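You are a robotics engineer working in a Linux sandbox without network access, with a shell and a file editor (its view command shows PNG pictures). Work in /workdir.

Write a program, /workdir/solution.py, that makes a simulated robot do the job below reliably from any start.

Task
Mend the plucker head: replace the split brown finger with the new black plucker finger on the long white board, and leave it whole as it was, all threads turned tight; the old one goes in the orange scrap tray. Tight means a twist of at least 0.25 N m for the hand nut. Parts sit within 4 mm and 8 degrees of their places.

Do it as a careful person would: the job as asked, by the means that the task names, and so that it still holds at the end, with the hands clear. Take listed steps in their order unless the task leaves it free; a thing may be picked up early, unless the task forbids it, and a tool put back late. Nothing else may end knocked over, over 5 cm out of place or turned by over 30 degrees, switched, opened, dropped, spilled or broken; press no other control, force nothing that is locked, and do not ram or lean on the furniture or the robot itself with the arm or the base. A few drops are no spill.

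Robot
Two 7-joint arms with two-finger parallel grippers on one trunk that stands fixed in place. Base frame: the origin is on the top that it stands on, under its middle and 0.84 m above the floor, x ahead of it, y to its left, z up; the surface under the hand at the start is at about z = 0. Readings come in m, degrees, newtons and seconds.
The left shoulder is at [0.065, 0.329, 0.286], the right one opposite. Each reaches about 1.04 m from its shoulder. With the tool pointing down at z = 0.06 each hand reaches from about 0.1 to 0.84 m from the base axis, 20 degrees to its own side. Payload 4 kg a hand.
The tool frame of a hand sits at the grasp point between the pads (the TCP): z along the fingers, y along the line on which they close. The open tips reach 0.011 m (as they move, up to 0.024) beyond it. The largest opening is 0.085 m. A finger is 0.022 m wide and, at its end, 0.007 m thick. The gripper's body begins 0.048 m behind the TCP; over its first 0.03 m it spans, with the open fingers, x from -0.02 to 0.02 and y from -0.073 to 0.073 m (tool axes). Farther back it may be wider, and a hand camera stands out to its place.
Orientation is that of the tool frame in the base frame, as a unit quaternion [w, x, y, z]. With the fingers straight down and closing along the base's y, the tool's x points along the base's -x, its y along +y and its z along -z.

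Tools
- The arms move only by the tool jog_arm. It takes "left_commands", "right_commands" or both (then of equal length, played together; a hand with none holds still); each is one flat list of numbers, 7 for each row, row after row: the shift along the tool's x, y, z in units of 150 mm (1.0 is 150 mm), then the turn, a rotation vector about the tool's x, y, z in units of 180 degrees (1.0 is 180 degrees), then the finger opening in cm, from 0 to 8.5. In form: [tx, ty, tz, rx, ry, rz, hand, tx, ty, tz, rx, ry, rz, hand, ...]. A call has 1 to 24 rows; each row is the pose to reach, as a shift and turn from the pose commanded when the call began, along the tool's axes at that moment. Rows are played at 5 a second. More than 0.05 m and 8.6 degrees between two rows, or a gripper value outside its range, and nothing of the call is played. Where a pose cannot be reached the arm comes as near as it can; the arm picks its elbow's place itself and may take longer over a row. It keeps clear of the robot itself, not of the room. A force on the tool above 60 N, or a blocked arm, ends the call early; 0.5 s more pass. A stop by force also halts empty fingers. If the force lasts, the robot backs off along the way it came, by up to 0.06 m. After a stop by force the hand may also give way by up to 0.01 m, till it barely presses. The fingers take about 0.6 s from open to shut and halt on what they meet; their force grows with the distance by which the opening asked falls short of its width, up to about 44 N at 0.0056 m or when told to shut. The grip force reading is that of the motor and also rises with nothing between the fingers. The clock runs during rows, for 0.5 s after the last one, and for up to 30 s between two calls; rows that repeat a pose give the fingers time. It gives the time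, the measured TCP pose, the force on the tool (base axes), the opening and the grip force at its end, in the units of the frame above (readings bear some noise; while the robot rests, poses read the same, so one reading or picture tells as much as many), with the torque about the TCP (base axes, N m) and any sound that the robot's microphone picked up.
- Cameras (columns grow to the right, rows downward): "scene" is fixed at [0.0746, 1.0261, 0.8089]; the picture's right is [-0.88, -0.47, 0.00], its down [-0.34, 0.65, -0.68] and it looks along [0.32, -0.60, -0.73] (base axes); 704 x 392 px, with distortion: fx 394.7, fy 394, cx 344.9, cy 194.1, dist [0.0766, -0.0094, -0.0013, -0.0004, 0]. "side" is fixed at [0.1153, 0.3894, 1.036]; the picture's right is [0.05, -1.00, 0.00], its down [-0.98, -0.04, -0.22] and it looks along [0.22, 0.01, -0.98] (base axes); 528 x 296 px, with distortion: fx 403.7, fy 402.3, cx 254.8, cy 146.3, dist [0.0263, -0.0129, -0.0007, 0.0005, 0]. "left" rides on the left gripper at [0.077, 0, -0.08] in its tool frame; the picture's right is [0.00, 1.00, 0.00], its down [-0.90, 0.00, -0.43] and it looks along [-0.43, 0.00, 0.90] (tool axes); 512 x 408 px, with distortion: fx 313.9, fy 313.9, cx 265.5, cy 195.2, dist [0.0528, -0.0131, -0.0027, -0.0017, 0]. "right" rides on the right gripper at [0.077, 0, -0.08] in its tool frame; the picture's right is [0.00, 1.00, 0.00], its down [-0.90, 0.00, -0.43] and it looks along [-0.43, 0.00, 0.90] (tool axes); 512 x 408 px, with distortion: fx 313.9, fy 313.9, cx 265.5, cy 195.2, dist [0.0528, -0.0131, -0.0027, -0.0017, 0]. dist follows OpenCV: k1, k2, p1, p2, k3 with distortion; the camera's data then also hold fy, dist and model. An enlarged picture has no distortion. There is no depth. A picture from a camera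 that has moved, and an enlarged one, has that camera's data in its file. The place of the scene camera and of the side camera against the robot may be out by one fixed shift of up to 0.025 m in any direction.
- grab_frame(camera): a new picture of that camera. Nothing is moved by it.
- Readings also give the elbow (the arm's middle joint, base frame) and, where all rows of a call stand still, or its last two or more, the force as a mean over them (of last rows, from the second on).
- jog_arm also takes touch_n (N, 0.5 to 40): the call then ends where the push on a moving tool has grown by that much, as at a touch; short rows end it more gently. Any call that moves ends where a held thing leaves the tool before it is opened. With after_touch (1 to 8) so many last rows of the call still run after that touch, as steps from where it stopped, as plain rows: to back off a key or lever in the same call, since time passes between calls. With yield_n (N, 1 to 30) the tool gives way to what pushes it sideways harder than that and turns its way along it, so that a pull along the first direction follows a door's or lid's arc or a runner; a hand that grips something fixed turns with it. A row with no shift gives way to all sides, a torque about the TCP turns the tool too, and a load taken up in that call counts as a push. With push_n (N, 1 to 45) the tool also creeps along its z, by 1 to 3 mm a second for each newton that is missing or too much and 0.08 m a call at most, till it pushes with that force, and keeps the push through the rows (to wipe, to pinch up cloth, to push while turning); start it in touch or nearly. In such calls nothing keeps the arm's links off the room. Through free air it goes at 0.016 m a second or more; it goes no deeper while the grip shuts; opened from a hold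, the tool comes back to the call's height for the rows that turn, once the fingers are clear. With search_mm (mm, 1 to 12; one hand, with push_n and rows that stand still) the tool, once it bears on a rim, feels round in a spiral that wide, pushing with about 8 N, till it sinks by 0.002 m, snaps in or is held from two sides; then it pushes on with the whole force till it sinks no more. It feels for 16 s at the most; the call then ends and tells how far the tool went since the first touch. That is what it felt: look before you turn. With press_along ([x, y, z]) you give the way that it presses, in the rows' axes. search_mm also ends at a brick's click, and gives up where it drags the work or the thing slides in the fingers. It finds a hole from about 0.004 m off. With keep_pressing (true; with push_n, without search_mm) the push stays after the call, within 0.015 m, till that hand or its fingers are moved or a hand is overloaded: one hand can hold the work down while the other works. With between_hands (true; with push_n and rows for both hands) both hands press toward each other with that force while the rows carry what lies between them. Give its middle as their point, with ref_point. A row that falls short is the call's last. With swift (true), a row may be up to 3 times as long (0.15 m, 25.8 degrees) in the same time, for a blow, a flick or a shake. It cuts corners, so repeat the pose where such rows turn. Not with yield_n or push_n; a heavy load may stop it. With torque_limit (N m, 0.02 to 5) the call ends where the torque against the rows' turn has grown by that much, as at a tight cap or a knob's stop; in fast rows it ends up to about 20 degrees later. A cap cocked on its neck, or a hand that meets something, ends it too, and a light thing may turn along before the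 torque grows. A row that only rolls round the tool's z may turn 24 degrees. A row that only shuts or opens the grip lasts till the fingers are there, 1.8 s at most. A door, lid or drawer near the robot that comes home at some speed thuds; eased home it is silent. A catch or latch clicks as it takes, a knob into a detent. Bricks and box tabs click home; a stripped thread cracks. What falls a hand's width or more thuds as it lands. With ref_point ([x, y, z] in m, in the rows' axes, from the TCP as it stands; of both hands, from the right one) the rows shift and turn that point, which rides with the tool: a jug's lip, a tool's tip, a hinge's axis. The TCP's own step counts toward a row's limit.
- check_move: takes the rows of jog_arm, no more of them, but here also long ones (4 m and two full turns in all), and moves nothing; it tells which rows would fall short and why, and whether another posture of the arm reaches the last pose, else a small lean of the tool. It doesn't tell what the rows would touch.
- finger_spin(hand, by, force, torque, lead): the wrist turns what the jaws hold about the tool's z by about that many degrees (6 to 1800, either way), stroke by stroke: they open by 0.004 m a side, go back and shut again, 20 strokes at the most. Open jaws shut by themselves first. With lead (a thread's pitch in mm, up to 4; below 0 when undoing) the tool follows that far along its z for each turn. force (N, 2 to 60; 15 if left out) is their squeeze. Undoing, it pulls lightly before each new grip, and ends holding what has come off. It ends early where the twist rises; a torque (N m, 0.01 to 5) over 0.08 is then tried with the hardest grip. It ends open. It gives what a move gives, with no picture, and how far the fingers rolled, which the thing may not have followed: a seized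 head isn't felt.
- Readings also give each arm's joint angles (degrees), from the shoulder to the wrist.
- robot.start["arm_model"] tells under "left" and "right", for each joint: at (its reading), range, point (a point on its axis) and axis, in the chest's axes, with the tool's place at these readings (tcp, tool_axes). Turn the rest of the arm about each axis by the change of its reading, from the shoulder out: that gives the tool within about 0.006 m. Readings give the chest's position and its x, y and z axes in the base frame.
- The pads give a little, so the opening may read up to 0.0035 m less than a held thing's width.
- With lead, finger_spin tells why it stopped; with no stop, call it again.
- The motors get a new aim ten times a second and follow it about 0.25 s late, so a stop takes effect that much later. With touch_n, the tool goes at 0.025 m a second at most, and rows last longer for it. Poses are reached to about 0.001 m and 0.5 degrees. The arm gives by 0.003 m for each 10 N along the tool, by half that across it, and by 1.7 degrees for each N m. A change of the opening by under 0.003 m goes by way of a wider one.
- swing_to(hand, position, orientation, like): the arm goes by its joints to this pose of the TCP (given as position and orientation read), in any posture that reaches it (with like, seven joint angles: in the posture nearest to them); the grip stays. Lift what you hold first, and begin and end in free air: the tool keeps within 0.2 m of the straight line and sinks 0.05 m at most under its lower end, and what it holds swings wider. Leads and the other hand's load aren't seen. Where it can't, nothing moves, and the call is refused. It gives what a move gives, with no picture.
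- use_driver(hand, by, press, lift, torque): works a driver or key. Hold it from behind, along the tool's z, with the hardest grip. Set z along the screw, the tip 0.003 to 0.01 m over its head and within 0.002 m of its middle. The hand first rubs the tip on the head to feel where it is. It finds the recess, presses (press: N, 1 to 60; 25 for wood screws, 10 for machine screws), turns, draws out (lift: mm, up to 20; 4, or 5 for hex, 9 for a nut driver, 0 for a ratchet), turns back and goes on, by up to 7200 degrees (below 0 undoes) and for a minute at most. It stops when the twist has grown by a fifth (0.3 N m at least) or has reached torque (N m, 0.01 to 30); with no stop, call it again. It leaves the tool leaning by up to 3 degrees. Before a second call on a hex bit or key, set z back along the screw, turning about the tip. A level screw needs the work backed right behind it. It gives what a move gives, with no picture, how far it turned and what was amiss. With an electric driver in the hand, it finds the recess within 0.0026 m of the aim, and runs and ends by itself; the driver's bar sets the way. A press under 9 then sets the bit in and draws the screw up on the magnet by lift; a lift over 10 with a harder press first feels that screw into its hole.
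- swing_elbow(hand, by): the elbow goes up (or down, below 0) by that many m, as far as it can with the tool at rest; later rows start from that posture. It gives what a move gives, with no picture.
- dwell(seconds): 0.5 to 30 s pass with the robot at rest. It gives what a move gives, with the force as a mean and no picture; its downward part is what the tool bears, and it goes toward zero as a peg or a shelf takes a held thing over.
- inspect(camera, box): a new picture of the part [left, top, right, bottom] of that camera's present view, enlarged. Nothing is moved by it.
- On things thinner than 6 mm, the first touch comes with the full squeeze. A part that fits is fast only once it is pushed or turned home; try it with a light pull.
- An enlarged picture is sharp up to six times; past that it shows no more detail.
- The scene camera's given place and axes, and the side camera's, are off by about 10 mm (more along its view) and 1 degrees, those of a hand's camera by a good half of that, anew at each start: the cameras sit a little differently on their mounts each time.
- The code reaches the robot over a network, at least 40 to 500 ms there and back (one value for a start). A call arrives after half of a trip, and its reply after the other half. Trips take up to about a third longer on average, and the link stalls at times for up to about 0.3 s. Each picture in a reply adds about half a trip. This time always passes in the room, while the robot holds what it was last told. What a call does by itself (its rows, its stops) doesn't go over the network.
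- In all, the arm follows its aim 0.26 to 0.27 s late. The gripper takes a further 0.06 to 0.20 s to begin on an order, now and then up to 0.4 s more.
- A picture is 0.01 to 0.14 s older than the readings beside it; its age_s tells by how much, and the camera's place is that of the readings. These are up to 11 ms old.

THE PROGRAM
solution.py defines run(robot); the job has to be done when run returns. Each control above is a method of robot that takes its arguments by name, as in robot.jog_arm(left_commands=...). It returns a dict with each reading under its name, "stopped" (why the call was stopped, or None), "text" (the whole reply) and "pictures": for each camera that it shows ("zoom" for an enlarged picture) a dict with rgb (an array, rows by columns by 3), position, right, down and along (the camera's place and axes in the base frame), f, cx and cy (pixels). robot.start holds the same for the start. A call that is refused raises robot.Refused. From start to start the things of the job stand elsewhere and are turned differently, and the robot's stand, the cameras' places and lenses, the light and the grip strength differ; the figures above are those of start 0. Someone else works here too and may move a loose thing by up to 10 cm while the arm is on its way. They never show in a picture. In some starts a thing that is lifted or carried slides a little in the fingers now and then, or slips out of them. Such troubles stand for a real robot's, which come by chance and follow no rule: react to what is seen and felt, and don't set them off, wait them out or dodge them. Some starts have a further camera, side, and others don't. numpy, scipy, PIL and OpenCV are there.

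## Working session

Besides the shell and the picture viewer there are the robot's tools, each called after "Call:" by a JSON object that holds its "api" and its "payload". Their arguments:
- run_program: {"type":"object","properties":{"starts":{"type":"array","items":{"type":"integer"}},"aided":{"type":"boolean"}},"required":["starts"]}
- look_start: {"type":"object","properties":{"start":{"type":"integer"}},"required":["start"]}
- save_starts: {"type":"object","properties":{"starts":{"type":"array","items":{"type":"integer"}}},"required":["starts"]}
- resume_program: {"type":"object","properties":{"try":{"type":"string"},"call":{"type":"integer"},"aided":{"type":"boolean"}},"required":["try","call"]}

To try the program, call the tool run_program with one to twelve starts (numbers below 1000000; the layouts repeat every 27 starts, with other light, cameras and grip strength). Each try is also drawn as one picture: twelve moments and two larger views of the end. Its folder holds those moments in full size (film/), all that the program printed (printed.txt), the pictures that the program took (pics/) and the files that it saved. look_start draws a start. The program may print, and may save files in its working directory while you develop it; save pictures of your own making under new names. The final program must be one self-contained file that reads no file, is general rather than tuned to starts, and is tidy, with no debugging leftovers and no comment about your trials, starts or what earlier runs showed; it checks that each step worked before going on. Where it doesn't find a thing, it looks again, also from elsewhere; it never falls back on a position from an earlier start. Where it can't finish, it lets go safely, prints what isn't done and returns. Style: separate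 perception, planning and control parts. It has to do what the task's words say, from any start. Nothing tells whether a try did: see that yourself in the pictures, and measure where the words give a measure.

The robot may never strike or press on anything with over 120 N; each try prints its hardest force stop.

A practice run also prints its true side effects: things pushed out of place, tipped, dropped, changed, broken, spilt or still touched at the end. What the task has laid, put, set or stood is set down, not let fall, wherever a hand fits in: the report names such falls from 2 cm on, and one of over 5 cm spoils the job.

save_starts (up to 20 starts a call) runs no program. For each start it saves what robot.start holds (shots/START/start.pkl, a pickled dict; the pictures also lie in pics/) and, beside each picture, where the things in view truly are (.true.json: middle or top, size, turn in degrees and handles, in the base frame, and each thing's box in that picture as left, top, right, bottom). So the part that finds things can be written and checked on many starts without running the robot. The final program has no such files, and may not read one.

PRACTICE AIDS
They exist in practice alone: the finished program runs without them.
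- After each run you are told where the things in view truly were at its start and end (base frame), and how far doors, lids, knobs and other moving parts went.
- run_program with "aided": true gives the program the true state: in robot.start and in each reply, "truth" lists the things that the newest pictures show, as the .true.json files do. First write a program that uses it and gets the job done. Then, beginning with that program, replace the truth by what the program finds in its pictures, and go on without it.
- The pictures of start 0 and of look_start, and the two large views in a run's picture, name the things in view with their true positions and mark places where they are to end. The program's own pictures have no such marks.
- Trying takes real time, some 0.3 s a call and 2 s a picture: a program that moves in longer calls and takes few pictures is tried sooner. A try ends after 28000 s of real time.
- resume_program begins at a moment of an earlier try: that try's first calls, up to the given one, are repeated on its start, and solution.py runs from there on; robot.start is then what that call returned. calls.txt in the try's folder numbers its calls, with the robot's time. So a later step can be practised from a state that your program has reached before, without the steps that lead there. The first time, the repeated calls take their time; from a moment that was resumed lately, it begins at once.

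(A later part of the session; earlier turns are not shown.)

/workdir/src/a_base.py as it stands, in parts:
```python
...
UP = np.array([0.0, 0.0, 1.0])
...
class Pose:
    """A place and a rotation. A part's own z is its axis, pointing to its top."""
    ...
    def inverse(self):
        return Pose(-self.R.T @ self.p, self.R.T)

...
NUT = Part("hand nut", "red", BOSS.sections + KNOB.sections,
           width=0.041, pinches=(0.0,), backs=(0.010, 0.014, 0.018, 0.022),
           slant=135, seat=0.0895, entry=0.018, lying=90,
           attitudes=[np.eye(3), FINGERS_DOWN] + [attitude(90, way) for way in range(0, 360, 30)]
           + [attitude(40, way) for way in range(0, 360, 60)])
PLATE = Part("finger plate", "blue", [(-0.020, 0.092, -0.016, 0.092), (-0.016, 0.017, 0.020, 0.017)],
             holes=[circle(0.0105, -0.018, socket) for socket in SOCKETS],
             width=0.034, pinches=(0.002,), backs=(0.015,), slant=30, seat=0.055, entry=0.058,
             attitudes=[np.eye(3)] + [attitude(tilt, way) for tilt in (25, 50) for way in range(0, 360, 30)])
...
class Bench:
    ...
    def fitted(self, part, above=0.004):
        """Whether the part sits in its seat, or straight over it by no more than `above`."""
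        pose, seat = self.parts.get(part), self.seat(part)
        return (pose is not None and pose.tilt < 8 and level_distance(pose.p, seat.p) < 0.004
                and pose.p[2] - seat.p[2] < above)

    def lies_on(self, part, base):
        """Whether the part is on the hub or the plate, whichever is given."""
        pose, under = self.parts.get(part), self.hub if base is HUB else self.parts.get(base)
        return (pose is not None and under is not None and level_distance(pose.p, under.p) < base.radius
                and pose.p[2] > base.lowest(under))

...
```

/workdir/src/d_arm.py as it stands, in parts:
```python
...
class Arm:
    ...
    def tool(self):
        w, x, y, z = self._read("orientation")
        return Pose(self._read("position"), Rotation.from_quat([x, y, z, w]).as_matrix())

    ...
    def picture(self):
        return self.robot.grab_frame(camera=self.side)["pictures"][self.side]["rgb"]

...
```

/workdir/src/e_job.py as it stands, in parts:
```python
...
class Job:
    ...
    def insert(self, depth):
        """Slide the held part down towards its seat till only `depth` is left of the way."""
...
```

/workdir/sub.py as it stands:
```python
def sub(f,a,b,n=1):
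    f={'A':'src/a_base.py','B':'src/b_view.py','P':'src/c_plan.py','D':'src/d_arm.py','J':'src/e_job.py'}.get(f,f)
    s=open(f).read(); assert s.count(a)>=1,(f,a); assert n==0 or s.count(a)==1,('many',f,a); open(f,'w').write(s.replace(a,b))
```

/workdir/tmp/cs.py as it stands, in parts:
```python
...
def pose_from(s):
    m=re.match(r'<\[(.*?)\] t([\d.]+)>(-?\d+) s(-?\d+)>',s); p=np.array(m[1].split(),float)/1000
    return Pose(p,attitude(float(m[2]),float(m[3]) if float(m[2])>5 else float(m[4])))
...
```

```bash
cd /workdir; cat src/d_arm.py
```

```text
# ======================================================================================
# Control: moving the arm, and the things it does by feel
# ======================================================================================

MOST_ROWS = 24
TIGHTENING_TORQUE = 0.45    # N m; the job asks for at least 0.25


class Arm:
    """One arm, moved in stances of the base frame."""

    def __init__(self, robot, side):
        self.robot, self.side, self.reading = robot, side, robot.start
        self.model = ArmModel(robot.start, side)
        self.opening = min(self.width, WIDE_OPEN)
        self.load = None    # the part that should be in the jaws

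    def _read(self, name):
        return np.array(self.reading[f"{self.side}_{name}"])

    @property
    def width(self):
        return float(self._read("gripper_width"))

    @property
    def tool(self):
        w, x, y, z = self._read("orientation")
        return Pose(self._read("position"), Rotation.from_quat([x, y, z, w]).as_matrix())

    @property
    def joints(self):
        return self._read("joint angles")

    @property
    def stance(self):
        joints, outwards = self.joints, bearing(self.model.wrist(self.tool) - self.model.shoulder)
        return stance_of(self.tool, outwards - joints[6] - joints[4] * np.cos(np.radians(joints[5])))

    @property
    def posture(self):
        return Posture(self.stance, self.joints)

    def picture(self):
        return self.robot.grab_frame(camera=self.side)["pictures"][self.side]["rgb"]

    def _call(self, tool, **arguments):
        """Use one of the robot's tools; returns why it stopped early, if it did."""
        try:
            self.reading = getattr(self.robot, tool)(**arguments)
        except self.robot.Refused as refusal:
            raise Refusal(f"{tool} was refused: {refusal}") from refusal
        stopped = self.reading["stopped"] or ""
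        if self.load and (self.width < 0.5 * self.load.width or "left the tool" in stopped):
            part, self.load = self.load, None
            raise Setback(f"the {part.name} slipped out of the jaws")
        return stopped

    def _play(self, stances, **options):
        here, rows = self.tool.inverse(), []
        for stance in stances:
            row = here @ pose_of(stance)
            rows += [*row.p / 0.15, *rotation_vector(row.R) / 180, 100 * self.opening]
        return self._call("jog_arm", **{f"{self.side}_commands": [float(number) for number in rows]}, **options)

    def move(self, goal, step=0.035, **limits):
        """Go straight to the stance. With a limit on force or torque, returns whether that ended the move."""
        stances = blend(self.stance, goal, step)
        for first in range(0, len(stances), MOST_ROWS):
            stopped = self._play(stances[first:first + MOST_ROWS], **limits)
            if stopped and limits and "blocked" not in stopped:
                return True
            if stopped:
                raise Setback(stopped)
        return False

    def make_sure_of(self, goal, within):
        if np.linalg.norm(goal[:3] - self.tool.p) > within:
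            raise Setback("the arm fell short")

    def settle(self, goal):
        """Take out the small error that a move leaves."""
        for _ in range(3):
            if np.linalg.norm(goal[:3] - self.tool.p) > 0.0008:
                self.move(self.stance + 0.85 * (goal - self.stance))
        self.make_sure_of(goal, 0.003)

    def line_up(self, goal):
        """Settle straight above the stance."""
        self.settle(raised(goal, self.tool.p[2] - goal[2]))

    def feel(self, height, force):
        """Go slowly up or down to the height; returns whether something was met on the way."""
        return self.move(raised(self.stance, height - self.tool.p[2]), step=0.004, touch_n=force)

    def grip(self, opening):
        self.opening = opening
        self._play([self.stance])

    def let_go(self):
        self.load = None
        self.grip(min(self.width + JAW_GAP, WIDE_OPEN))

    def swing(self, posture):
        tool = pose_of(posture.stance)
        x, y, z, w = Rotation.from_matrix(tool.R).as_quat().tolist()
        stopped = self._call("swing_to", hand=self.side, position=tool.p.tolist(), orientation=[w, x, y, z],
                             like=posture.joints.tolist())
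        if stopped:
            raise Setback(stopped)

    def _downwards(self):
        return (self.tool.R.T @ -UP).tolist()

    def feel_for_hole(self):
        """Press the held part down and circle with it till it sinks in."""
        self._play([self.stance] * 2, push_n=8, search_mm=4, press_along=self._downwards())

    def held_fast(self):
        """Whether what the jaws hold resists a light pull."""
        return self.move(raised(self.stance, 0.006), step=0.0015, touch_n=7)

    def _spin(self, by, **options):
        """Turn the nut along its thread, stroke by stroke; the jaws are open afterwards unless it came off."""
        self.load = None
        stopped = self._call("finger_spin", hand=self.side, by=by, lead=float(np.sign(by)) * 1000 * THREAD_PITCH,
                             force=25, **options)
        self.opening = 0.0 if "still held" in stopped else self.width
        return stopped

    def unscrew(self, seat_height):
        """Undo the nut between the shut jaws till it comes away. seat_height is the TCP's when it is tight."""
        for _ in range(7):
            if not self.held_fast():
                return
            loose = self.tool.p[2] > seat_height + 0.003
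            self._spin(-1800, **({"torque": 0.3} if loose else {}))
            self.grip(0)
            self.load = NUT
        self.let_go()
        raise Setback("the nut does not come off")

    def start_thread(self):
        """Turn the held nut on the stud's end, pressing lightly, till its thread has caught."""
        for _ in range(3):
            start = self.stance
            for _ in range(2):
                self._play(blend(self.stance, self.stance - [0, 0, 0, 0, 0, 90], 1), push_n=5, torque_limit=0.3)
            if self.held_fast():
                return
            self.feel(start[2] - 0.002, 3)
            self.let_go()
            self.move(start)
            self.grip(0)
            self.load = NUT
        raise Setback("the nut's thread does not catch")

    def tighten(self):
        """Run the nut down till the twist has risen to the tightening torque."""
        for _ in range(7):
            if "rose to the torque" in self._spin(1800, torque=TIGHTENING_TORQUE):
                return
        raise Setback("the nut does not come tight")
```

```bash
cd /workdir; cat src/e_job.py
```

```text
# ======================================================================================
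# The job: look, choose a step, do it, and look again
# ======================================================================================

MOST_STEPS = 36
MOST_SETBACKS = 6   # in a row


class Job:
    def __init__(self, robot):
        self.robot, self.arm, self.bench = robot, Arm(robot, "left"), Bench()
        self.camera = Camera(robot.start["pictures"]["left"], self.arm.tool)
        self.planner = Planner(self.arm.model, self.bench)
        self.grip = None        # pose of the held part in the tool frame
        self.last_seen = {}     # where to look first for a part whose pose is not known

    # ---- Getting about

    def go(self, way):
        if way.ready:
            self.get_ready(way.ready)
        for passed, waypoint in zip([self.arm.stance] + way.waypoints, way.waypoints):
            if not alike(waypoint, self.arm.stance, 0.004, 2):
                self.arm.make_sure_of(passed, 0.012)
                self.arm.move(waypoint)

    def travel(self, stances):
        """Go through free air to the first of the stances that can be reached, or clear above it."""
        arm = self.arm
        way = self.planner.way(arm.posture, stances, Body(max(arm.width, arm.opening), arm.load, self.grip))
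        if way:
            self.go(way)
        return way is not None

    def get_ready(self, posture=None):
        """Rise, draw back from the shelves and unwind the arm."""
        arm = self.arm
        posture = posture or arm.model.ready()
        if arm.tool.p[2] < 0.135:
            arm.move(raised(arm.stance, 0.14 - arm.tool.p[2]))
        back, up = np.clip([arm.model.wrist(arm.tool)[0] - 0.31, 0.22 - arm.tool.p[2]], 0, [0.06, 0.1])
        if back + up > 0.015:
            arm.move(raised(arm.stance, up) - [back, 0, 0, 0, 0, 0])
        if not arm.model.can_swing(arm.joints, posture.joints):
            arm.move(posture.stance)
        if np.abs(arm.joints - posture.joints).max() > 5:
            try:
                arm.swing(posture)
            except Refusal:
                arm.move(posture.stance)

    def park_idle_arm(self):
        """Draw the right hand back to its own side."""
        idle = Arm(self.robot, "right")
        idle.move(np.r_[0.30, min(idle.tool.p[1], -0.3), max(idle.tool.p[2], 0.33), idle.stance[3:]])

    # ---- Looking

    def look(self):
        return View(self.camera, self.arm.picture(), self.arm.tool, self.arm.width)

    def look_at(self, target, distance, angles):
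        """Views of the target, one for each (turn, leans, aside) that the arm can reach."""
        if self.arm.opening < WIDE_OPEN:
            self.arm.grip(WIDE_OPEN)
        return [self.look() for angle in angles
                if self.travel(self.planner.viewpoints(self.camera.mount, target, distance, *angle))]

    def look_closely(self, target, distance):
        """Two views of the target from its two sides."""
        return self.look_at(target, distance, [(0, (8, 20, 32, 44, -8, -20), aside) for aside in (-0.25, 0.25)])

    def look_round(self, target):
        """Views of the target from all the sides that the arm can get to."""
        return self.look_at(target, 0.25, [(-80, (-12, 0), 0), (-40, (15,), 0), (0, (0, 10), 0),
                                           (40, (15,), 0), (80, (-12, 0), 0)])

    def look_over_bench(self, wide=False):
        """Views along the board; wide ones take in the counter before and behind it."""
        self.get_ready()
        targets = [(0.38, y) for y in (0.12, 0.33, 0.54, 0.75)]
        if wide:
            targets = [(0.5, y) for y in (0.05, 0.3, 0.55, 0.8)] + [(0.24, y) for y in (0.8, 0.55, 0.3, 0.05)]
        return [view for x, y in targets for view in self.look_at(
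            np.array([x, y, 0]), 0.36, [(-0.6 * self.arm.model.outwards([x, y, 0]), (24, 10, 36, 0), 0)])]

    def shows(self, views, part):
        """Whether the views still show the part where it is thought to be."""
        sights = [Sight(view, part.colour, self.bench.things(but=[part])) for view in views]
        return match(part, self.bench.parts[part], sights) > WEAK_MATCH

    def find_head(self):
        """Find the whole head and its split finger, and fit the camera's mount on the way."""
        for wide in (False, True):
            views = self.look_over_bench(wide)
            head = find_whole_head(views, self.bench.level)
            if head is not None:
                break
        else:
            raise Setback("the plucker head is not in sight")
        close = self.look_round(head + PLATE.seat * UP)
        head = calibrate(self.camera, views + close, head)
        hub = find_hub(close, self.bench, Pose(head), covered=True)
        odd = hub and odd_sockets(close, hub, covered=True)
        if not odd:
            raise Setback("the split finger is not in sight")
        self.bench.hub = hub.spun(45 * odd[0])
        self.bench.parts.update({part: self.bench.seat(part) for part in (OLD, PLATE, NUT)})
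        return views

    def check_head(self):
        """Look at the head again: where it stands, what is on it, and which socket lacks a black finger."""
        bench = self.bench
        on_head = [part for part in (PLATE, NUT, OLD, NEW) if bench.lies_on(part, HUB)]
        covered = bench.fitted(PLATE)
        self.get_ready()
        for distance in (0.25, 0.38, 0.25):
            views = self.look_closely(bench.hub.p + 0.05 * UP, distance)
            hub = find_hub(views, bench, bench.hub, covered)
            if hub:
                shift, moved = hub @ bench.hub.inverse(), level_distance(hub.p, bench.hub.p)
                bench.hub = hub
                bench.parts.update({part: shift @ bench.parts[part] for part in on_head})
                if distance < 0.3 and moved < 0.02:
                    break
        if hub is None:
            raise Setback("the head is not where it was")
        odd = odd_sockets(views, hub, covered)
        if odd and 0 not in odd and (covered or not bench.lies_on(NUT, HUB)):
            bench.hub = hub.spun(45 * odd[0])
            bench.parts.update({part: bench.seat(part) for part in on_head if part is OLD})
        for part in on_head:
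            hidden = covered and part in (OLD, NEW) and bench.fitted(part)
            if not hidden and not self.spot(part, views, bench.parts[part]):
                self.forget(part)
            if bench.fitted(part):
                bench.parts[part] = bench.seat(part)

    def check_tray(self, views):
        """Find the tray, or note that it has moved."""
        bench = self.bench
        tray = find_tray(views, bench.level) or bench.tray or find_tray(self.look_over_bench(wide=True), bench.level)
        if tray is None:
            raise Setback("the scrap tray is not in sight")
        if not (bench.tray and bench.tray.takes_in(tray)):
            bench.tray = tray

    def forget(self, part):
        if part in self.bench.parts:
            self.last_seen[part] = self.bench.parts.pop(part)

    def spot(self, part, views, expected, least=GOOD_MATCH):
        """Note the part's pose if the views show it; returns that pose."""
        found = find_part(part, views, self.bench, expected, least)
        if not found:
            return None
        turned = wrap(found[0].spin - self.bench.hub.spin)
        self.bench.parts[part] = found[0].spun(wrap(turned, 45) - turned) if part is PLATE else found[0]
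        return self.bench.parts[part]

    def guesses(self, part, views, least):
        """Poses where the part may be: where it was last, then from ever wider looks."""
        def best_in(views):
            return find_part(part, views, self.bench, least=least)[:3]

        if part in self.last_seen:
            yield self.last_seen[part]
        yield from best_in(views or self.look_over_bench())
        self.get_ready()
        yield from best_in(self.look_round(self.bench.hub.p + 0.05 * UP))
        yield from best_in(self.look_over_bench(wide=True))

    def confirm(self, part, guess, least):
        """Look for the part from close by the guess; returns whether its exact pose is known now."""
        for _ in range(2):
            close = self.look_closely(guess.p, 0.2 + 0.6 * part.radius)
            pose = self.spot(part, close, guess, least) if len(close) > 1 else None
            if pose is None or level_distance(pose.p, guess.p) < 0.04:
                return pose is not None
            self.forget(part)
            guess = pose
        return False

    def locate(self, part, views=None):
        """Find a part's exact pose. Only if nothing looks quite like it does a poorer match count."""
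        self.forget(part)
        for least in (GOOD_MATCH, FAIR_MATCH):
            if any(self.confirm(part, guess, least) for guess in self.guesses(part, views, least)):
                return
        raise Setback(f"the {part.name} is not to be found")

    def take_stock(self):
        """Bring all that is known up to date."""
        bench = self.bench
        first = bench.hub is None
        views = self.find_head() if first else self.look_over_bench()
        bench.room = measure_room(views, bench.level)
        self.check_tray(views)
        for part in list(bench.parts):
            if not bench.lies_on(part, HUB) and not self.shows(views, part):
                self.forget(part)
        if PLATE not in bench.parts:
            self.locate(PLATE, views)
        if not first and not bench.plate_astray:
            self.check_head()
        for part in (PLATE, NUT, NEW, OLD):
            if part not in bench.parts and (part is PLATE or not bench.plate_astray):
                self.locate(part, views)

    # ---- Handling

    def look_at_grip(self):
        """See whether the held part has slid between the pads."""
        self.grip = check_grip(self.arm.load, self.grip, self.look(), self.bench) or self.grip

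    def grasp(self, part, way):
        """Come down over the part, make sure that it is still there, and shut the jaws on it."""
        arm, pose, stance = self.arm, self.bench.parts[part], way.end.stance
        arm.grip(part.width + JAW_GAP)
        self.go(way)
        arm.line_up(stance)
        if not self.shows([self.look()], part):
            raise Setback(f"the {part.name} is not where it was")
        self.planner.missed.append(stance)
        if not arm.feel(stance[2], 3):
            arm.settle(stance)
        elif arm.tool.p[2] < stance[2] + 0.004:
            arm.settle(raised(stance, arm.tool.p[2] + 0.0015 - stance[2]))
        else:
            raise Setback(f"the hand met something on its way down to the {part.name}")
        self.forget(part)
        arm.grip(0)
        if abs(arm.width - part.width) > 0.007:
            raise Setback(f"the jaws did not close on the {part.name} as they should")
        self.planner.missed.pop()
        self.grip = arm.tool.inverse() @ pose
        self.grip.p[1] = 0
        arm.load = part

    def lift(self, slowly):
        """Raise the held part clear of everything, feeling for a snag on the first stretch."""
        if self.arm.feel(self.arm.tool.p[2] + slowly, 10):
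            part = self.arm.load
            self.arm.let_go()
            raise Setback(f"the {part.name} is stuck")
        self.travel([self.arm.stance])
        self.look_at_grip()

    def bring(self, goals):
        """Carry the held part till it is clear above the first goal that can be reached; returns the stance there."""
        for arrived in (False, True):
            way = self.planner.placing(self.arm.posture, self.arm.load, self.grip, goals)
            if way is None:
                raise Setback(f"there is no way to set the {self.arm.load.name} down")
            self.go(way)
            if not arrived:
                self.look_at_grip()
        self.arm.line_up(way.end.stance)
        return way.end.stance

    def release(self):
        """Let go of the held part and get clear of it. Off the head, it is to be looked at anew."""
        part = self.arm.load
        self.bench.parts[part] = self.arm.tool @ self.grip
        self.arm.let_go()
        self.travel([self.arm.stance])
        if not self.bench.lies_on(part, HUB):
            self.forget(part)

    def set_down(self, goals):
        """Lower the held part till it touches, and let go of it."""
        stance = self.bring(goals)
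        if not self.arm.feel(stance[2] - 0.025, 3) or self.arm.tool.p[2] > stance[2] + 0.015:
            raise Setback(f"the {self.arm.load.name} did not come to rest")
        self.release()

    def insert(self, depth):
        """Slide the held part down towards its seat till only `depth` is left of the way."""
        arm, part = self.arm, self.arm.load
        for _ in range(3):
            stance = self.bring([self.bench.seat(part)])
            if not arm.feel(stance[2] + part.entry + 0.005, 4):
                arm.line_up(stance)
                met = arm.feel(stance[2] + depth - 0.008, 4)
                if met and arm.tool.p[2] > stance[2] + depth + 0.004:
                    arm.feel_for_hole()
                if met and arm.tool.p[2] < stance[2] + depth + 0.005:
                    return
            self.lift(max(stance[2] + part.entry - arm.tool.p[2], 0) + 0.004)
        raise Setback(f"the {part.name} does not go in")

    def seat_held_part(self):
        """Put the held part where the job wants it."""
        part = self.arm.load
        if part is OLD:
            self.set_down(self.planner.places(OLD))
        elif part is NUT:
            self.insert(THREAD_LENGTH)
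            self.arm.start_thread()
            self.tighten_nut()
        else:
            self.insert(0)
            self.release()

    def tighten_nut(self):
        self.arm.tighten()
        self.bench.tight = True
        self.bench.parts[NUT] = self.bench.seat(NUT)
        self.travel([self.arm.stance])

    def move_part(self, part, where):
        """Take a part to where it should go, or else to a rest from which the next hold will get it there."""
        bench, planner = self.bench, self.planner
        on_stud, on_head = part is NUT and bench.fitted(NUT, above=0.02), bench.lies_on(part, HUB)
        choices = [(planner.places, {NUT: 0, OLD: 180}.get(part, 35))] if where is IN_PLACE else []
        choices += [(planner.upright_rests, 60), (planner.handy_rests, 180), (planner.lying_rests, 180)]
        for goals_of, slant in choices:
            goals = goals_of(part)
            way = planner.grasping(self.arm.posture, part, goals, 0 if on_stud else slant)
            if way:
                break
        else:
            planner.missed.clear()
            if part is NUT and bench.fitted(PLATE) and not on_stud:
                return self.move_part(PLATE, ASIDE)    # carry it out from among the fingers
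            raise Setback(f"there is no way to take hold of the {part.name}")
        self.grasp(part, way)
        if on_stud:
            was_tight, bench.tight = bench.tight, False
            if where is IN_PLACE and not was_tight and self.arm.held_fast():
                return self.tighten_nut()
            self.arm.unscrew((bench.seat(NUT) @ self.grip.inverse()).p[2])
        self.lift(part.entry if on_head else 0.008)
        if goals_of == planner.places:
            self.seat_held_part()
        else:
            self.set_down(goals)

    # ---- The whole

    def lower_anyhow(self):
        """Set the held part down as it hangs, on a free spot if the arm can get to one."""
        stance, held = self.arm.stance, self.arm.tool @ self.grip
        self.travel(stance + np.r_[(spot - held.p)[:2], 0, 0, 0, 0] for spot in self.planner.spots(self.arm.load))
        self.arm.feel(0, 3)
        self.release()

    def recover(self):
        """After a setback: set down what is still held, and get the hand clear."""
        part = self.arm.load
        if part:
            try:
                self.lift(0.008)
                self.set_down(self.planner.upright_rests(part) + self.planner.lying_rests(part))
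            except Setback:
                if self.arm.load:
                    self.lower_anyhow()
        self.arm.let_go()
        self.get_ready()

    def undone(self):
        """What the job still lacks."""
        bench = self.bench
        if bench.hub is None or bench.tray is None:
            return ["the head and the tray are not both found"]
        return [text for done, text in ((bench.in_tray(OLD), "the split finger is not in the tray"),
                                        (bench.fitted(NEW), "the new finger is not fitted"),
                                        (bench.fitted(PLATE), "the plate is not on"),
                                        (bench.fitted(NUT) and bench.tight, "the nut is not tight")) if not done]

    def run(self):
        self.park_idle_arm()
        setbacks = 0
        for _ in range(MOST_STEPS):
            try:
                if setbacks:
                    self.recover()
                self.take_stock()
                step = next_step(self.bench)
                if step is None:
                    break
                part, where = step
                print(f"Putting the {part.name} {where}.")
                if not self.bench.lies_on(part, HUB):
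                    self.locate(part)
                self.move_part(part, where)
                setbacks = 0
            except Setback as setback:
                print(f"Setback: {setback}.")
                setbacks += 1
                if setbacks == MOST_SETBACKS:
                    break
        try:
            self.recover()
        except Setback as setback:
            print(f"The hand could not be drawn clear: {setback}.")
        lacking = self.undone()
        print("Not done: " + "; ".join(lacking) + "." if lacking else "The plucker head is mended.")


def run(robot):
    Job(robot).run()
```

```bash
cd /workdir; cat > tmp/e6.py <<'EOF'
import sys; sys.path.insert(0,'/workdir')
from sub import sub
sub('J', "if part is NUT and bench.fitted(PLATE) and not on_stud:", "if part is NUT and not on_stud and bench.fitted(PLATE) and bench.lies_on(NUT, PLATE):")
EOF
python3 tmp/e6.py; cat tmp/f3.py; cat tmp/f5.py; cat tmp/batch.sh; cat suffix.py; awk 'length>120 {print FILENAME": "FNR": "length}' src/*.py
```

```text
exec(open('dev.py').read()); exec(open('fake.py').read())
MOST_STEPS=12
L={0:(.299,.186),1:(.477,.182),3:(.414,.153),5:(.429,.091),7:(.229,.341),9:(.286,.132),14:(.451,.205),17:(.455,.112),19:(.417,.468),20:(.247,.202),22:(.218,.397),25:(.219,.318),26:(.273,.454),11:(.537,.167),18:(.538,.183)}
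for k in map(int,sys.argv[1:]):
    sp=NEW.resting(np.r_[L[k],0],attitude(98,0)) if k in (11,18) else Pose(np.r_[L[k],.049])
    print('-----',k); t=time.time(); r=Fake(k,sp); run(r); print(r.verdict(),round(time.time()-t))
# random drops in the fake: f5.py seed ...
exec(open('dev.py').read()); exec(open('fake.py').read())
import os,io,contextlib
seed=int(sys.argv[1]); os.makedirs(f'runs/fake_{seed}',exist_ok=True); os.chdir(f'runs/fake_{seed}'); exec(open('/workdir/suffix.py').read()); os.chdir('/workdir')
L={0:(.299,.186),1:(.477,.182),3:(.414,.153),5:(.429,.091),7:(.229,.341),9:(.286,.132),14:(.451,.205),17:(.455,.112),19:(.417,.468),20:(.247,.202),22:(.218,.397),25:(.219,.318),26:(.273,.454),11:(.537,.167),18:(.538,.183)}
rng=np.random.default_rng(seed); k=rng.choice(list(L)); DEV_SETBACKS=14
sp=NEW.resting(np.r_[L[k],0],attitude(98,0)) if k in (11,18) else Pose(np.r_[L[k],.049])
st=dict(part=None,left=0,n=0,drops=0)
def hook(s):
    if s.held is not st['part']: st.update(part=s.held,n=0,left=rng.uniform(0.02,0.3) if s.held and rng.random()<0.6 and st['drops']<4 else 9)
    if s.held and not (s.held is NUT and s.turns>0) and not s.world.fitted(s.held,above=s.held.entry):
        p=s.tool.p
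        if 'p' in st and st['n']: st['left']-=np.linalg.norm(p-st['p'])
        st['p']=p; st['n']+=1
        if st['left']<0: print('   (at',s.world.parts[s.held].p*1000,')'); s.drop(vel=s.vel); st['drops']+=1; return True
r=Fake(k,sp,hook); t=time.time(); run(r); print('RESULT',seed,k,r.verdict(),round(time.time()-t))
#!/bin/bash
cd /workdir; rm -rf tmp/snap; mkdir -p tmp/snap; cp -r src tmp/snap/
seq $1 $2 | SRC=/workdir/tmp/snap/src OMP_NUM_THREADS=1 xargs -P 2 -I{} sh -c 'python3 tmp/f5.py {} > tmp/fk/{}.txt 2>&1'


# ---------------------------------------------------------------- development only
import pickle, time, traceback, functools
np.set_printoptions(suppress=True, precision=1, linewidth=250)
LOG = open('log.txt', 'w'); SHOTS = open('shots.pkl', 'wb'); DEV = dict(n=0, depth=0, truth=None, setbacks=0, calls=0)
NAMES = {'split brown finger': OLD, 'black plucker finger': NEW, 'hand nut': NUT, 'finger plate': PLATE, 'plucker hub': HUB}
def log(*a): print(' ' * DEV['depth'], *a, file=LOG); LOG.flush()
def fmt(x):
    if isinstance(x, Pose): return f'<{x.p*1000} t{x.tilt:.1f}>{bearing(x.axis):.0f} s{x.spin:.0f}>'
    if isinstance(x, Way): return ('READY ' if x.ready else '') + fmt(x.end.stance)
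    if isinstance(x, Posture): return ''
    if isinstance(x, Tray): return f'tray {x.middle*1000} {x.depth(x.middle)*1000:.0f}'
    if isinstance(x, Shape): return x.name
    if isinstance(x, np.ndarray): return str(np.r_[x[:3] * 1000, x[3:]])
    if isinstance(x, (list, tuple)): return '[' + ', '.join(fmt(i) for i in x[:3]) + (f' ..{len(x)}]' if len(x) > 3 else ']')
    if isinstance(x, View): return f'v{x.n}'
    if isinstance(x, float): return f'{x:.4f}'
    return str(x)[:40]
def true(part, near=None):
    c = [t for t in DEV['truth'] or [] if NAMES.get(t['name']) is part and 'centre' in t]
    if part is NEW:
        ring = [np.array([.37, .33]) + 0.068 * heading(22.5 + 45 * k)[:2] for k in range(8) if k != 3]
        c = [t for t in c if min(np.hypot(*(np.array(t['centre'][:2]) - r)) for r in ring) > 0.008 or t['centre'][2] > 0.07]
    return [(t['centre'], t['tilt'], t['yaw']) for t in c]
_call0 = Arm._call
def _call(self, tool, **a):
    DEV['calls'] += 1
    try: return _call0(self, tool, **a)
    finally:
        r = self.reading; k = self.side
        rows = len(a.get(k + '_commands', [])) // 7
        log('#%d' % DEV['calls'], tool, rows or '', {x: y for x, y in a.items() if x in ('touch_n', 'push_n', 'search_mm', 'by', 'torque', 'torque_limit')} or '', 't', r['t'], fmt(self.stance), 'w', self.width, 'F', r[k + '_ft_force'], 'J', self.joints.round().astype(int), (r['stopped'] or '')[:90])
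Arm._call = _call
def picture(self):
    DEV['calls'] += 1
    r = self.robot.grab_frame(camera=self.side); DEV['truth'] = r.get('truth'); DEV['pic'] = r['pictures'][self.side]
    return DEV['pic']['rgb']
Arm.picture = picture
_look0 = Job.look
def look(self):
    v = _look0(self); v.n = DEV['n']; DEV['n'] += 1; b = self.bench; pr = lambda p: p and (p.p, p.R)
    pickle.dump(dict(n=v.n, pic=DEV['pic'], p=v.tool.p, R=v.tool.R, w=self.arm.width, truth=DEV['truth'], mount=pr(self.camera.mount), hub=pr(b.hub), tray=b.tray and b.tray.cells,
                     parts={k.name: pr(p) for k, p in b.parts.items()}, load=self.arm.load and self.arm.load.name, grip=pr(self.grip)), SHOTS); SHOTS.flush()
    log('#%d' % DEV['calls'], 'LOOK', v.n); return v
Job.look = look
def traced(owner, name, after=None):
    f = getattr(owner, name) if owner else globals()[name]
    @functools.wraps(f)
    def g(*a, **k):
        args = [x for x in a if not isinstance(x, (Job, Arm, Planner, Bench, Camera))]
        if owner in (Job, Arm): log('>', name, *map(fmt, args))
        DEV['depth'] += 1; t = time.time()
        try: out = f(*a, **k)
        except Setback as e:
            log('SETBACK', e); raise
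        finally: DEV['depth'] -= 1
        if owner not in (Job, Arm): log('=', name, *map(fmt, args), '->', fmt(out), f'({time.time() - t:.1f}s)')
        if after: after(out, *a)
        return out
    setattr(owner, name, g) if owner else globals().__setitem__(name, g)
def fit_log(out, part, views, bench, *a, **k):
    log('  TRUE', true(part), 'match', [round(match(part, p, [Sight(v, part.colour, bench.things(but=[part])) for v in views]), 2) for p in out])
def grip_log(out, part, grip, view, bench): log('  TRUE', true(part), 'was', fmt(view.tool @ grip), 'now', out and fmt(view.tool @ out))
for n in 'get_ready look_over_bench find_head check_head locate grasp lift bring release set_down insert move_part recover take_stock'.split(): traced(Job, n)
for n in 'unscrew start_thread tighten feel_for_hole'.split(): traced(Arm, n)
for n in 'find_whole_head calibrate find_tray odd_sockets'.split(): traced(None, n)
traced(None, 'find_hub', lambda *a: log('  TRUE', true(HUB)))
traced(None, 'find_part', fit_log); traced(None, 'check_grip', grip_log)
traced(Planner, 'grasping')
_recover0 = Job.recover
class Enough(Exception): pass
def recover(self):
    DEV['setbacks'] += 1
    if DEV['setbacks'] > DEV_SETBACKS: raise Enough
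    _recover0(self)
Job.recover = recover
DEV_SETBACKS = 8
_run0 = run
def run(robot):
    try: _run0(robot)
    except Enough: print('ENOUGH')
    except Exception:
        log(traceback.format_exc()); print(traceback.format_exc()[-500:])
src/b_view.py: 390: 124
src/c_plan.py: 95: 122
```

```bash
cd /workdir; cat fake.py; cat dev.py
```

```text
"""Kinematic stand-in for the robot, for logic tests. exec after dev.py."""
import copy
TRAY_SIZE=np.array([0.164,0.124])
COL={'blue':(60,90,150),'red':(170,55,50),'black':(28,28,30),'brown':(95,70,45),'steel':(150,150,152),'finger':(28,28,30)}
def inside(shape,pose,pts,slack=0.0):
    q=pose.inverse().apply(pts); out=np.zeros(len(q),bool)
    for c in shape.copies:
        r=np.hypot(q[:,0]-c[0],q[:,1]-c[1])
        for z0,r0,z1,r1 in shape.sections:
            out|=(q[:,2]>z0+slack)&(q[:,2]<z1-slack)&(r<np.interp(q[:,2],[z0,z1],[r0,r1])-slack)
    r=np.hypot(q[:,0],q[:,1]); rs=np.min([np.hypot(q[:,0]-s[0],q[:,1]-s[1]) for s in SOCKETS],0)
    if shape is PLATE: out&=(rs>0.0115)&(r>0.009)
    if shape is NUT: out&=r>0.009
    if shape is HUB: out&=~((rs<0.0105)&(q[:,2]>0.0148))
    return out
def dense(shape):
    P=[]
    for c in shape.copies:
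        for z0,r0,z1,r1 in shape.sections:
            for f in np.linspace(0,1,4): P.append(circle(r0+(r1-r0)*f,z0+(z1-z0)*f,c,12 if r0<0.05 else 32))
    return np.vstack(P)
import mujoco
def geoms(shape):
    g=[]
    def cyl(z0,z1,r,c=(0,0)): g.append(f'<geom type="cylinder" size="{r} {(z1-z0)/2}" pos="{c[0]} {c[1]} {(z0+z1)/2}"/>')
    def box(z0,z1,r0,r1,a,w): 
        p=heading(a)*(r0+r1)/2; g.append(f'<geom type="box" size="{(r1-r0)/2} {w/2} {(z1-z0)/2}" pos="{p[0]} {p[1]} {(z0+z1)/2}" euler="0 0 {a}"/>')
    def ring(z0,z1,r0,r1,n):
        for k in range(n): box(z0,z1,r0,r1*np.cos(np.pi/n),360*k/n,2*r1*np.sin(np.pi/n))
    if shape is PLATE:
        ring(-.02,-.016,.0785,.092,32); ring(-.02,-.016,.012,.0585,16); ring(-.02,.02,.008,.017,10)
        for k in range(8): box(-.02,-.016,.052,.082,22.5+45*k,.029)
    elif shape is HUB:
        cyl(0,.015,.095); cyl(.015,.029,.058); ring(.015,.029,.078,.095,32); cyl(.029,.093,.006)
        for k in range(1,16): box(.015,.029,.055,.08,22.5*k,.033)
    else:
        for c in shape.copies:
            for z0,r0,z1,r1 in shape.sections:
                if r0==r1: cyl(z0,z1,r0,c)
                else:
                    zs=np.linspace(z0,z1,5)
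                    for a,b in zip(zs[:-1],zs[1:]): cyl(a,b,np.interp((a+b)/2,[z0,z1],[r0,r1]),c)
    return ''.join(g)
def xmlpose(p):
    x,y,z,w=Rotation.from_matrix(p.R).as_quat(); return f'pos="{p.p[0]} {p.p[1]} {p.p[2]}" quat="{w} {x} {y} {z}"'
def fall(part,pose,statics,tray,vel=np.zeros(6)):
    b=''.join(f'<body {xmlpose(q)}>{geoms(p)}</body>' for p,q in statics if p is not part)
    b+=f'<body {xmlpose(tray)}><geom type="box" size=".082 .062 .002" pos="0 0 .002"/>'+''.join(f'<geom type="box" size=".002 .062 .017" pos="{k*.08} 0 .017"/><geom type="box" size=".082 .002 .017" pos="0 {k*.06} .017"/>' for k in (-1,1))+'</body>'
    m=mujoco.MjModel.from_xml_string(f"""<mujoco><option timestep="0.001" cone="elliptic"/><default><geom friction="0.6 0.005 0.0003" condim="6" solref="0.005 1" density="1100"/></default><worldbody>
    <geom type="plane" size="3 3 .1"/><geom type="box" size=".15 .44 .007" pos=".33 .47 .007"/><geom type="box" size=".01 .19 .15" pos=".52 .41 .15"/><geom type="cylinder" size=".06 .15" pos=".065 .329 .15"/>
    <geom type="cylinder" size=".012 .006" pos=".37 .17 .02"/>{b}<body {xmlpose(pose)}><freejoint/>{geoms(part)}</body></worldbody></mujoco>""")
    d=mujoco.MjData(m); d.qvel[:]=vel; mujoco.mj_step(m,d,2500); w,x,y,z=d.qpos[3:]
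    return Pose(d.qpos[:3].copy(),Rotation.from_quat([x,y,z,w]).as_matrix())
class Fake:
    class Refused(Exception): pass
    def __init__(s,start=0,spare=None,hook=None,verbose=False):
        d=pickle.load(open(f'/workdir/shots/{start}/start.pkl','rb')); s.start=d; s.hook=hook; s.verbose=verbose
        s.rng=np.random.default_rng(start)
        d['pictures']['left']['dist']=np.zeros(5)
        s.model=ArmModel(d,'left'); s.joints=np.array(d['left_joint angles']); s.tool=s.model.forward(s.joints)[0]
        w,x,y,z=d['left_orientation']; t0=Pose(np.array(d['left_position']),Rotation.from_quat([x,y,z,w]).as_matrix())
        s.cam=Camera(d['pictures']['left'],t0); s.cam.mount=s.cam.mount.nudged(np.r_[s.rng.normal(0,.003,3),s.rng.normal(0,.3,3)])
        s.w=0.085; s.t=0; s.right={k:v for k,v in d.items() if k.startswith('right')}
        s.vel=np.zeros(3); s.world=Bench(hub=Pose(np.array([.37,.33,.014]),attitude(0,157.5)),tray=Pose(np.array([.34,.77,.014]),attitude(0,90)))
        s.world.parts={p:s.world.seat(p) for p in (OLD,PLATE,NUT)}; s.world.parts[NEW]=spare or Pose(np.array([.299,.186,.049]))
        s.held=None; s.grip=None; s.turns=6.0; s.warn=[]; s.pics=0; s.calls=0; s.ring=fingers_in(range(1,8),False)
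        s.D={p:dense(p) for p in (OLD,NEW,NUT,PLATE,HUB,s.ring)}; s.last=None
    def note(s,m):
        if m not in s.warn: s.warn.append(m); print('   !!',round(s.t),m,s.tool.p)
    def ground(s,pts):
        h=np.where((pts[:,0]>.18)&(pts[:,0]<.48)&(pts[:,1]>.03)&(pts[:,1]<.91),.014,0.)
        q=np.abs(s.world.tray.inverse().apply(pts)[:,:2])-TRAY_SIZE/2; m=q.max(1)
        return np.where(m<-0.004,.018,np.where(m<0,.048,h))
    riders={}
    def shed(s):
        r,s.riders=s.riders,{}
        for p in r: s.world.parts[p]=fall(p,s.world.parts[p].nudged(np.r_[0,0,.001,0,0,0]),s.statics(),s.world.tray)
    def statics(s): return [(p,q) for p,q in s.world.parts.items() if p is not s.held and p not in s.riders]+[(HUB,s.world.hub),(s.ring,s.world.hub)]
    def contact(s,tool):
        hp=tool.apply(hand_points(s.w))
        if (hp[:,2]<s.ground(hp)).any(): return 'hand-ground'
        for p,q in s.statics():
            if inside(p,q,hp,0.0003).any(): return 'hand-'+p.name
        if s.held:
            pose=tool@s.grip; pts=pose.apply(s.D[s.held])
            if s.held is NUT and s.turns>0 and abs(pose.p[2]-s.world.parts[NUT].p[2])>0.0005: return 'thread'
            if s.held is NUT and s.turns<=0 and level_distance(pose.p,s.world.hub.p)<0.003 and 0.09<pose.p[2]<0.1123: return 'thread start'
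            if (pts[:,2]<s.ground(pts)-0.0003).any(): return 'part-ground'
            for p,q in s.statics():
                if inside(p,q,pts,0.0004).any() or inside(s.held,pose,q.apply(s.D[p]),0.0004).any(): return 'part-'+p.name
        return None
    def reading(s,stopped=None):
        x,y,z,w=Rotation.from_matrix(s.tool.R).as_quat(); s.calls+=1
        return {**s.right,'t':s.t,'stopped':stopped,'left_position':s.tool.p.round(4).tolist(),'left_orientation':[w,x,y,z],'left_gripper_width':s.w,'left_joint angles':s.joints.tolist(),'left_ft_force':[0,0,0]}
    def ik(s,goal):
        j=s.joints
        for _ in range(3):
            tool,points,axes=s.model.forward(j); sl=np.hstack([np.cross(axes,tool.p-points),axes])
            e=np.r_[goal.p-tool.p,cv2.Rodrigues(goal.R@tool.R.T)[0].ravel()]
            j=j+np.degrees(sl@np.linalg.solve(sl.T@sl+1e-4*np.eye(6),e))
            j=np.clip(j,*s.model.range.T)
        return j
    def set_jaws(s,w):
        if s.held and w>s.held.width+0.001:
            p=s.held; pose=s.world.parts[p]; s.held=None
            if p is NUT and s.turns>0: pass
            elif p in (NEW,OLD,PLATE) and s.world.fitted(p): s.world.parts[p]=s.world.seat(p)
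            else:
                s.world.parts[p]=new=fall(p,pose,s.statics(),s.world.tray)
                if np.linalg.norm(new.p-pose.p)>0.004: print('   settles from',pose.p*1000,round(pose.tilt),'to',new.p*1000,round(new.tilt))
            s.shed()
        if not s.held and w<s.w:
            for p,q in s.world.parts.items():
                g=s.tool.inverse()@q; c=min((g.apply(z*UP) for z in p.pinches),key=lambda c:np.hypot(c[0],c[2]-0.015))
                if w<p.width<=s.w+1e-4 and abs(c[0])<0.012 and abs(c[1])<s.w/2-p.width/2+0.002 and -0.01<c[2]<0.028:
                    if abs(c[1])>0.003: s.note(f'grasp off by {c[1]:.4f}')
                    g.p[1]=0; s.held,s.grip=p,g
                    if p is PLATE: s.riders={o:s.tool.inverse()@oq for o,oq in s.world.parts.items() if o is not p and s.world.lies_on(o,PLATE) and not (o is not NUT and s.world.fitted(o)) and not (o is NUT and s.turns>0)}
                    break
        s.w=s.held.width if s.held else w
    def drop(s,pose=None,vel=np.zeros(3)):
        p=s.held; s.held=None; s.w=0.0
        s.world.parts[p]=pose=pose or fall(p,s.world.parts[p],s.statics(),s.world.tray,np.r_[vel+s.rng.normal(0,.03,3),s.rng.normal(0,2 if p is not PLATE else .3,3)])
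        s.shed(); print('   -- dropped',p.name,pose.p*1000,round(pose.tilt))
    def jog_arm(s,left_commands=None,right_commands=None,**o):
        if right_commands is not None:
            r=np.array(right_commands).reshape(-1,7)[-1]; s.right['right_position']=(np.array(s.right['right_position'])+np.diag([-1,1,-1])@r[:3]*.15).tolist(); return s.reading()
        rows=np.array(left_commands).reshape(-1,7); assert 1<=len(rows)<=24
        prev=np.zeros(7)
        for r in rows:
            if np.linalg.norm(r[:3]-prev[:3])*.15>0.05 or np.linalg.norm(rotation_vector(rotation(r[3:6]*180)@rotation(prev[3:6]*180).T))>8.6 or not 0<=r[6]<=8.5: raise s.Refused(f'row too long {r} {prev}')
            prev=r
        base=s.tool; prev=np.zeros(7); s.t+=0.7; s.set_jaws(rows[0,6]/100); before=s.contact(s.tool)
        for r in rows:
            s.t+=0.2; n=max(1,int(np.ceil(np.linalg.norm(r[:3]-prev[:3])*.15/(0.0006 if 'touch_n' in o else 0.012))))
            for f in np.linspace(0,1,n+1)[1:]:
                x=prev+(r-prev)*f; goal=base@Pose(x[:3]*.15,rotation(x[3:6]*180))
                j=s.ik(goal); tool=s.model.forward(j)[0]; c=s.contact(tool)
                if c and c!=before and not ('push_n' in o):
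                    if 'touch_n' in o:
                        if s.verbose: print('   touch',c,s.tool.p)
                        return s.reading('the force on the tool changed by as much as was asked')
                    s.note('hit '+c)
                if s.held is NUT and 'push_n' in o and level_distance(s.world.parts[NUT].p,s.world.hub.p)<0.003 and s.world.parts[NUT].tilt<8:
                    s.turns+=max(0,rotation_vector(s.tool.R.T@tool.R)[2])/360
                s.vel=(tool.p-s.tool.p)*n/0.2*(0.2 if 'touch_n' in o else 1); s.joints,s.tool=j,tool
                if s.model.forward(j)[1][3,0]>0.37: s.note('elbow')
                wr=s.model.wrist(tool)
                if wr[0]>(0.385 if wr[1]<0.5 else 0.356): s.note('shelf')
                if s.held and not (s.held is NUT and s.turns>0): s.world.parts[s.held]=s.tool@s.grip
                for o,g in s.riders.items(): s.world.parts[o]=s.tool@g
                if s.hook and s.hook(s): return s.reading('the held thing left the tool')
            prev=r
        return s.reading()
    def swing_to(s,hand,position,orientation,like):
        s.joints=np.array(like); s.tool=s.model.forward(s.joints)[0]; s.t+=4
        if s.held: s.world.parts[s.held]=s.tool@s.grip
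        return s.reading()
    def swing_elbow(s,hand,by): return s.reading()
    def finger_spin(s,hand,by,lead,force,torque=None):
        if not s.held: s.set_jaws(0)
        if s.held is not NUT: s.w=0.02; return s.reading('the grip shut on nothing')
        s.t+=60; new=np.clip(s.turns+np.sign(by)*2.1,0,6); dz=-(new-s.turns)*.0015; s.turns=new
        for k in range(10):
            s.joints=s.ik(Pose(s.tool.p+UP*dz/10,rotation(UP*np.sign(by)*-0.1*(170-abs(s.joints[6])*0-np.sign(by)*s.joints[6]))@s.tool.R)); s.tool=s.model.forward(s.joints)[0]
        s.world.parts[NUT]=Pose(s.world.seat(NUT).p+UP*(6-new)*.0015,(s.tool@s.grip).R); s.grip=s.tool.inverse()@s.world.parts[NUT]
        if new==0: return s.reading('it has come off its thread and is still held')
        s.held=None; s.w=0.062
        return s.reading('the twist at the wrist rose to the torque asked for' if new==6 else None)
    def grab_frame(s,camera):
        s.pics+=1; s.t+=0.3
        v=View.__new__(View); v.camera=s.cam; v.eye=s.tool@s.cam.mount
        im=np.full((816,1024,3),82,np.uint8)
        def fill(pts,col,tgt=im):
            if (((pts-v.eye.p)@v.eye.R)[:,2]>0.012).all(): cv2.fillConvexPoly(tgt,np.round((v.outline(pts)*2+0.5)*8).astype(np.int32),col,cv2.LINE_8,3)
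        for y in np.arange(.03,.90,.04): fill(np.array([(a,b,.014) for a in (.18,.48) for b in (y,y+.04)]),(200,200,200))
        fill(s.world.tray.apply([(a*.082,b*.062,z) for a in(-1,1) for b in(-1,1) for z in (0,.034)]),(205,100,48))
        fill(circle(.012,.02,(.37,.17)),(120,120,120))
        fill(circle(.09,0,(.62,.3),48),COL['blue']); fill(circle(.02,0,(.62,.3)),COL['red'])
        items=[]
        for p,q in list(s.world.parts.items())+[(HUB,s.world.hub),(s.ring,s.world.hub)]:
            for c in p.copies:
                for z0,r0,z1,r1 in p.sections:
                    zs=np.linspace(z0,z1,max(2,int((z1-z0)/.004)+1)) if r0<.05 else [z0,z1]
                    for a,b in zip(zs[:-1],zs[1:]):
                        pts=q.apply(np.vstack([circle(np.interp(z,[z0,z1],[r0,r1]),z,c,48 if r0>.05 else 20) for z in (a,b)]))
                        items.append((pts[:,2].mean(),pts,(170,140,70) if p is NUT and r0<.01 else COL[p.colour],[q.apply(h) for h in p.holes] if r0>.05 else []))
            if p is NUT:
                for e in (-1,1):
                    z=.0075 if e>0 else -.0145
                    if e*q.axis@(v.eye.p-q.apply(z*UP))>0: items.append((q.p[2]+.0152,q.apply(circle(.004 if e>0 else .009,z)),(170,140,70),[]))
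        for pc in jaw_pieces(s.w)[:2]: items.append((1,s.tool.apply(pc),(30,30,30),[]))
        for _,pts,col,holes in sorted(items,key=lambda i:i[0]):
            if holes:
                m=np.zeros(im.shape[:2],np.uint8); fill(pts,1,m)
                for h in holes: fill(h,0,m)
                im[m>0]=col
            else: fill(pts,col)
        im=cv2.resize(im,(512,408),interpolation=cv2.INTER_AREA); s.last=im
        return {'pictures':{'left':{'rgb':im}}}
    def verdict(s):
        w=s.world; return dict(ok=bool((np.abs(w.tray.inverse().apply(w.parts[OLD].p))<[.08,.06,.045]).all() and w.fitted(NEW) and w.fitted(PLATE) and w.fitted(NUT) and s.turns==6),t=round(s.t),calls=s.calls,pics=s.pics,warn=s.warn)
import pickle,glob,sys,time,os
for f in sorted(glob.glob(os.environ.get('SRC','/workdir/src')+'/[a-e]_*.py')): exec(compile(open(f).read(),f,'exec'))
np.set_printoptions(suppress=True,precision=2,linewidth=200)
def mkcam(d):
    return Camera(d['pic'],Pose(d['p'],d['R']))
def mkview(cam,d):
    return View(cam,d['pic']['rgb'],Pose(d['p'],d['R']),d.get('w',0.085))
def draw(v,items,scale=1):
    im=np.clip(v.image*200,0,255).astype(np.uint8); im=cv2.resize(im,None,fx=scale,fy=scale,interpolation=cv2.INTER_CUBIC)
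    for pieces,col in items:
        for pc in pieces: cv2.polylines(im,[np.round(((v.outline(pc)+0.5)*scale-0.5)*8).astype(np.int32)],True,col,1,cv2.LINE_AA,3)
    return im
def pcs(shape,pose): return [pose.apply(p) for p in list(shape.pieces)+list(shape.holes)]
def classimg(v):
    im=np.full((*v.camera.size,3),170,np.uint8)
    for k,c in dict(bare=(255,255,255),finger=(0,150,0),black=(0,0,0),blue=(0,0,255),red=(255,0,0),brown=(120,80,0),orange=(255,160,0)).items(): im[v.classes[k]]=c
    im[v.classes['brown']&v.classes['black']]=(200,0,200)
    im[~v.open]=im[~v.open]//2+np.array([0,100,100],np.uint8)
    return im
def sheet(ims,c,name='tmp/a.png'):
    ims=[cv2.resize(i,ims[0].shape[1::-1]) for i in ims]
    while len(ims)%c: ims.append(ims[0]*0)
    cv2.imwrite(name,np.vstack([np.hstack(ims[i:i+c]) for i in range(0,len(ims),c)])[:,:,::-1])
NAMES={'split brown finger':OLD,'black plucker finger':NEW,'hand nut':NUT,'finger plate':PLATE,'plucker hub':HUB}
def truth_of(tr,part):
    c=[t for t in tr if NAMES.get(t['name']) is part]
    if part is NEW:
        hub=np.array([0.37,0.33]); ring=[hub+0.068*heading(22.5+45*k)[:2] for k in range(8) if k!=3]
        c=[t for t in c if min(np.hypot(*(np.array(t['centre'][:2])-r)) for r in ring)>0.012]
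    return c[0] if c else None
BYNAME={p.name:p for p in (OLD,NEW,NUT,PLATE)}
def load(run):
    out=[]
    with open(glob.glob(f'/workdir/runs/{run}/shots.pkl')[0],'rb') as f:
        while True:
            try: out.append(pickle.load(f))
            except EOFError: return out
def views_of(S,idx,mount_from=None):
    cam=mkcam(S[0]); cam.mount=Pose(*S[max(idx) if mount_from is None else mount_from]['mount'])
    return [mkview(cam,S[i]) for i in idx]
def tray_of(t):
    if t is None: return None
    if not isinstance(t,tuple): return Tray(t)
    patch=(np.abs(Pose(*t).inverse().apply(np.dstack([GRID,GRID[...,0]*0]))[...,:2])<[.085,.065]).all(-1); return Tray(depths(patch)[patch])
def bench_of(d):
    pp=lambda x: x and Pose(*x)
    return Bench(hub=pp(d['hub']),tray=tray_of(d['tray']),parts={BYNAME[k]:pp(v) for k,v in d['parts'].items()})
```

```bash
cd /workdir; cat > tmp/e7.py <<'EOF'
import sys; sys.path.insert(0,'/workdir')
from sub import sub
sub('B', """    slides = [Pose(held.p - way * distance, held.R) for way in (held.axis, UP) for distance in np.arange(-12, 36, 2) / 1000]
""", """    slides = [Pose(held.p - way * slide, held.R) for way in (held.axis, UP) for slide in np.arange(-12, 36, 2) / 1000]
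""")
sub('P', """        self.tool = chest @ Pose(np.array(model["tcp"]), Rotation.from_matrix(np.array(model["tool_axes"]).T).as_matrix())
""", """        self.tool = chest @ pose_from(model["tcp"], model["tool_axes"])
""")
sub('P', """chest = Pose(np.array(start["chest position"]), np.array(start["chest axes"]).T)""", """chest = pose_from(start["chest position"], start["chest axes"])""")
sub('B', """        axes = np.c_[picture["right"], picture["down"], picture["along"]]
        self.mount = tool.inverse() @ Pose(np.array(picture["position"]), Rotation.from_matrix(axes).as_matrix())
""", """        axes = [picture["right"], picture["down"], picture["along"]]
        self.mount = tool.inverse() @ pose_from(picture["position"], axes)
""")
sub('A', """def tool_rotation(yaw, lean):""", """def pose_from(place, axes):
    \"\"\"The pose given by a place and its three axes, which may be rounded.\"\"\"
    return Pose(np.array(place), Rotation.from_matrix(np.transpose(axes)).as_matrix())


def tool_rotation(yaw, lean):""")
EOF
python3 tmp/e7.py; (OMP_NUM_THREADS=1 python3 tmp/f3.py 0 22 > tmp/n1.txt 2>&1 & OMP_NUM_THREADS=1 python3 tmp/f3.py 11 7 > tmp/n2.txt 2>&1; wait); cat tmp/n1.txt tmp/n2.txt
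```

```text
----- 0
Putting the hand nut aside.
Putting the finger plate aside.
Putting the split finger in its place.
   settles from [339.68 769.61  44.54] 55 to [326.99 762.83  28.59] 98
Putting the new finger in its place.
Putting the finger plate in its place.
Putting the hand nut in its place.
The plucker head is mended.
{'ok': True, 't': 709, 'calls': 183, 'pics': 77, 'warn': []} 29
----- 22
Putting the hand nut aside.
Putting the finger plate aside.
Putting the split finger in its place.
   settles from [339.61 768.95  44.57] 55 to [326.76 762.43  28.59] 98
Putting the new finger in its place.
Putting the finger plate in its place.
Putting the hand nut in its place.
The plucker head is mended.
{'ok': True, 't': 703, 'calls': 181, 'pics': 77, 'warn': []} 30
----- 11
Putting the new finger aside.
Putting the new finger aside.
Putting the hand nut aside.
Putting the finger plate aside.
Putting the split finger in its place.
   settles from [339.78 769.05  44.61] 55 to [326.89 762.56  28.59] 98
Putting the new finger in its place.
Putting the finger plate in its place.
Putting the hand nut in its place.
The plucker head is mended.
{'ok': True, 't': 821, 'calls': 238, 'pics': 103, 'warn': []} 44
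----- 7
Putting the hand nut aside.
Putting the finger plate aside.
Putting the split finger in its place.
   settles from [339.76 768.61  44.66] 55 to [326.97 761.94  28.59] 98
Putting the new finger in its place.
Putting the finger plate in its place.
Putting the hand nut in its place.
The plucker head is mended.
{'ok': True, 't': 704, 'calls': 182, 'pics': 77, 'warn': []} 29
```

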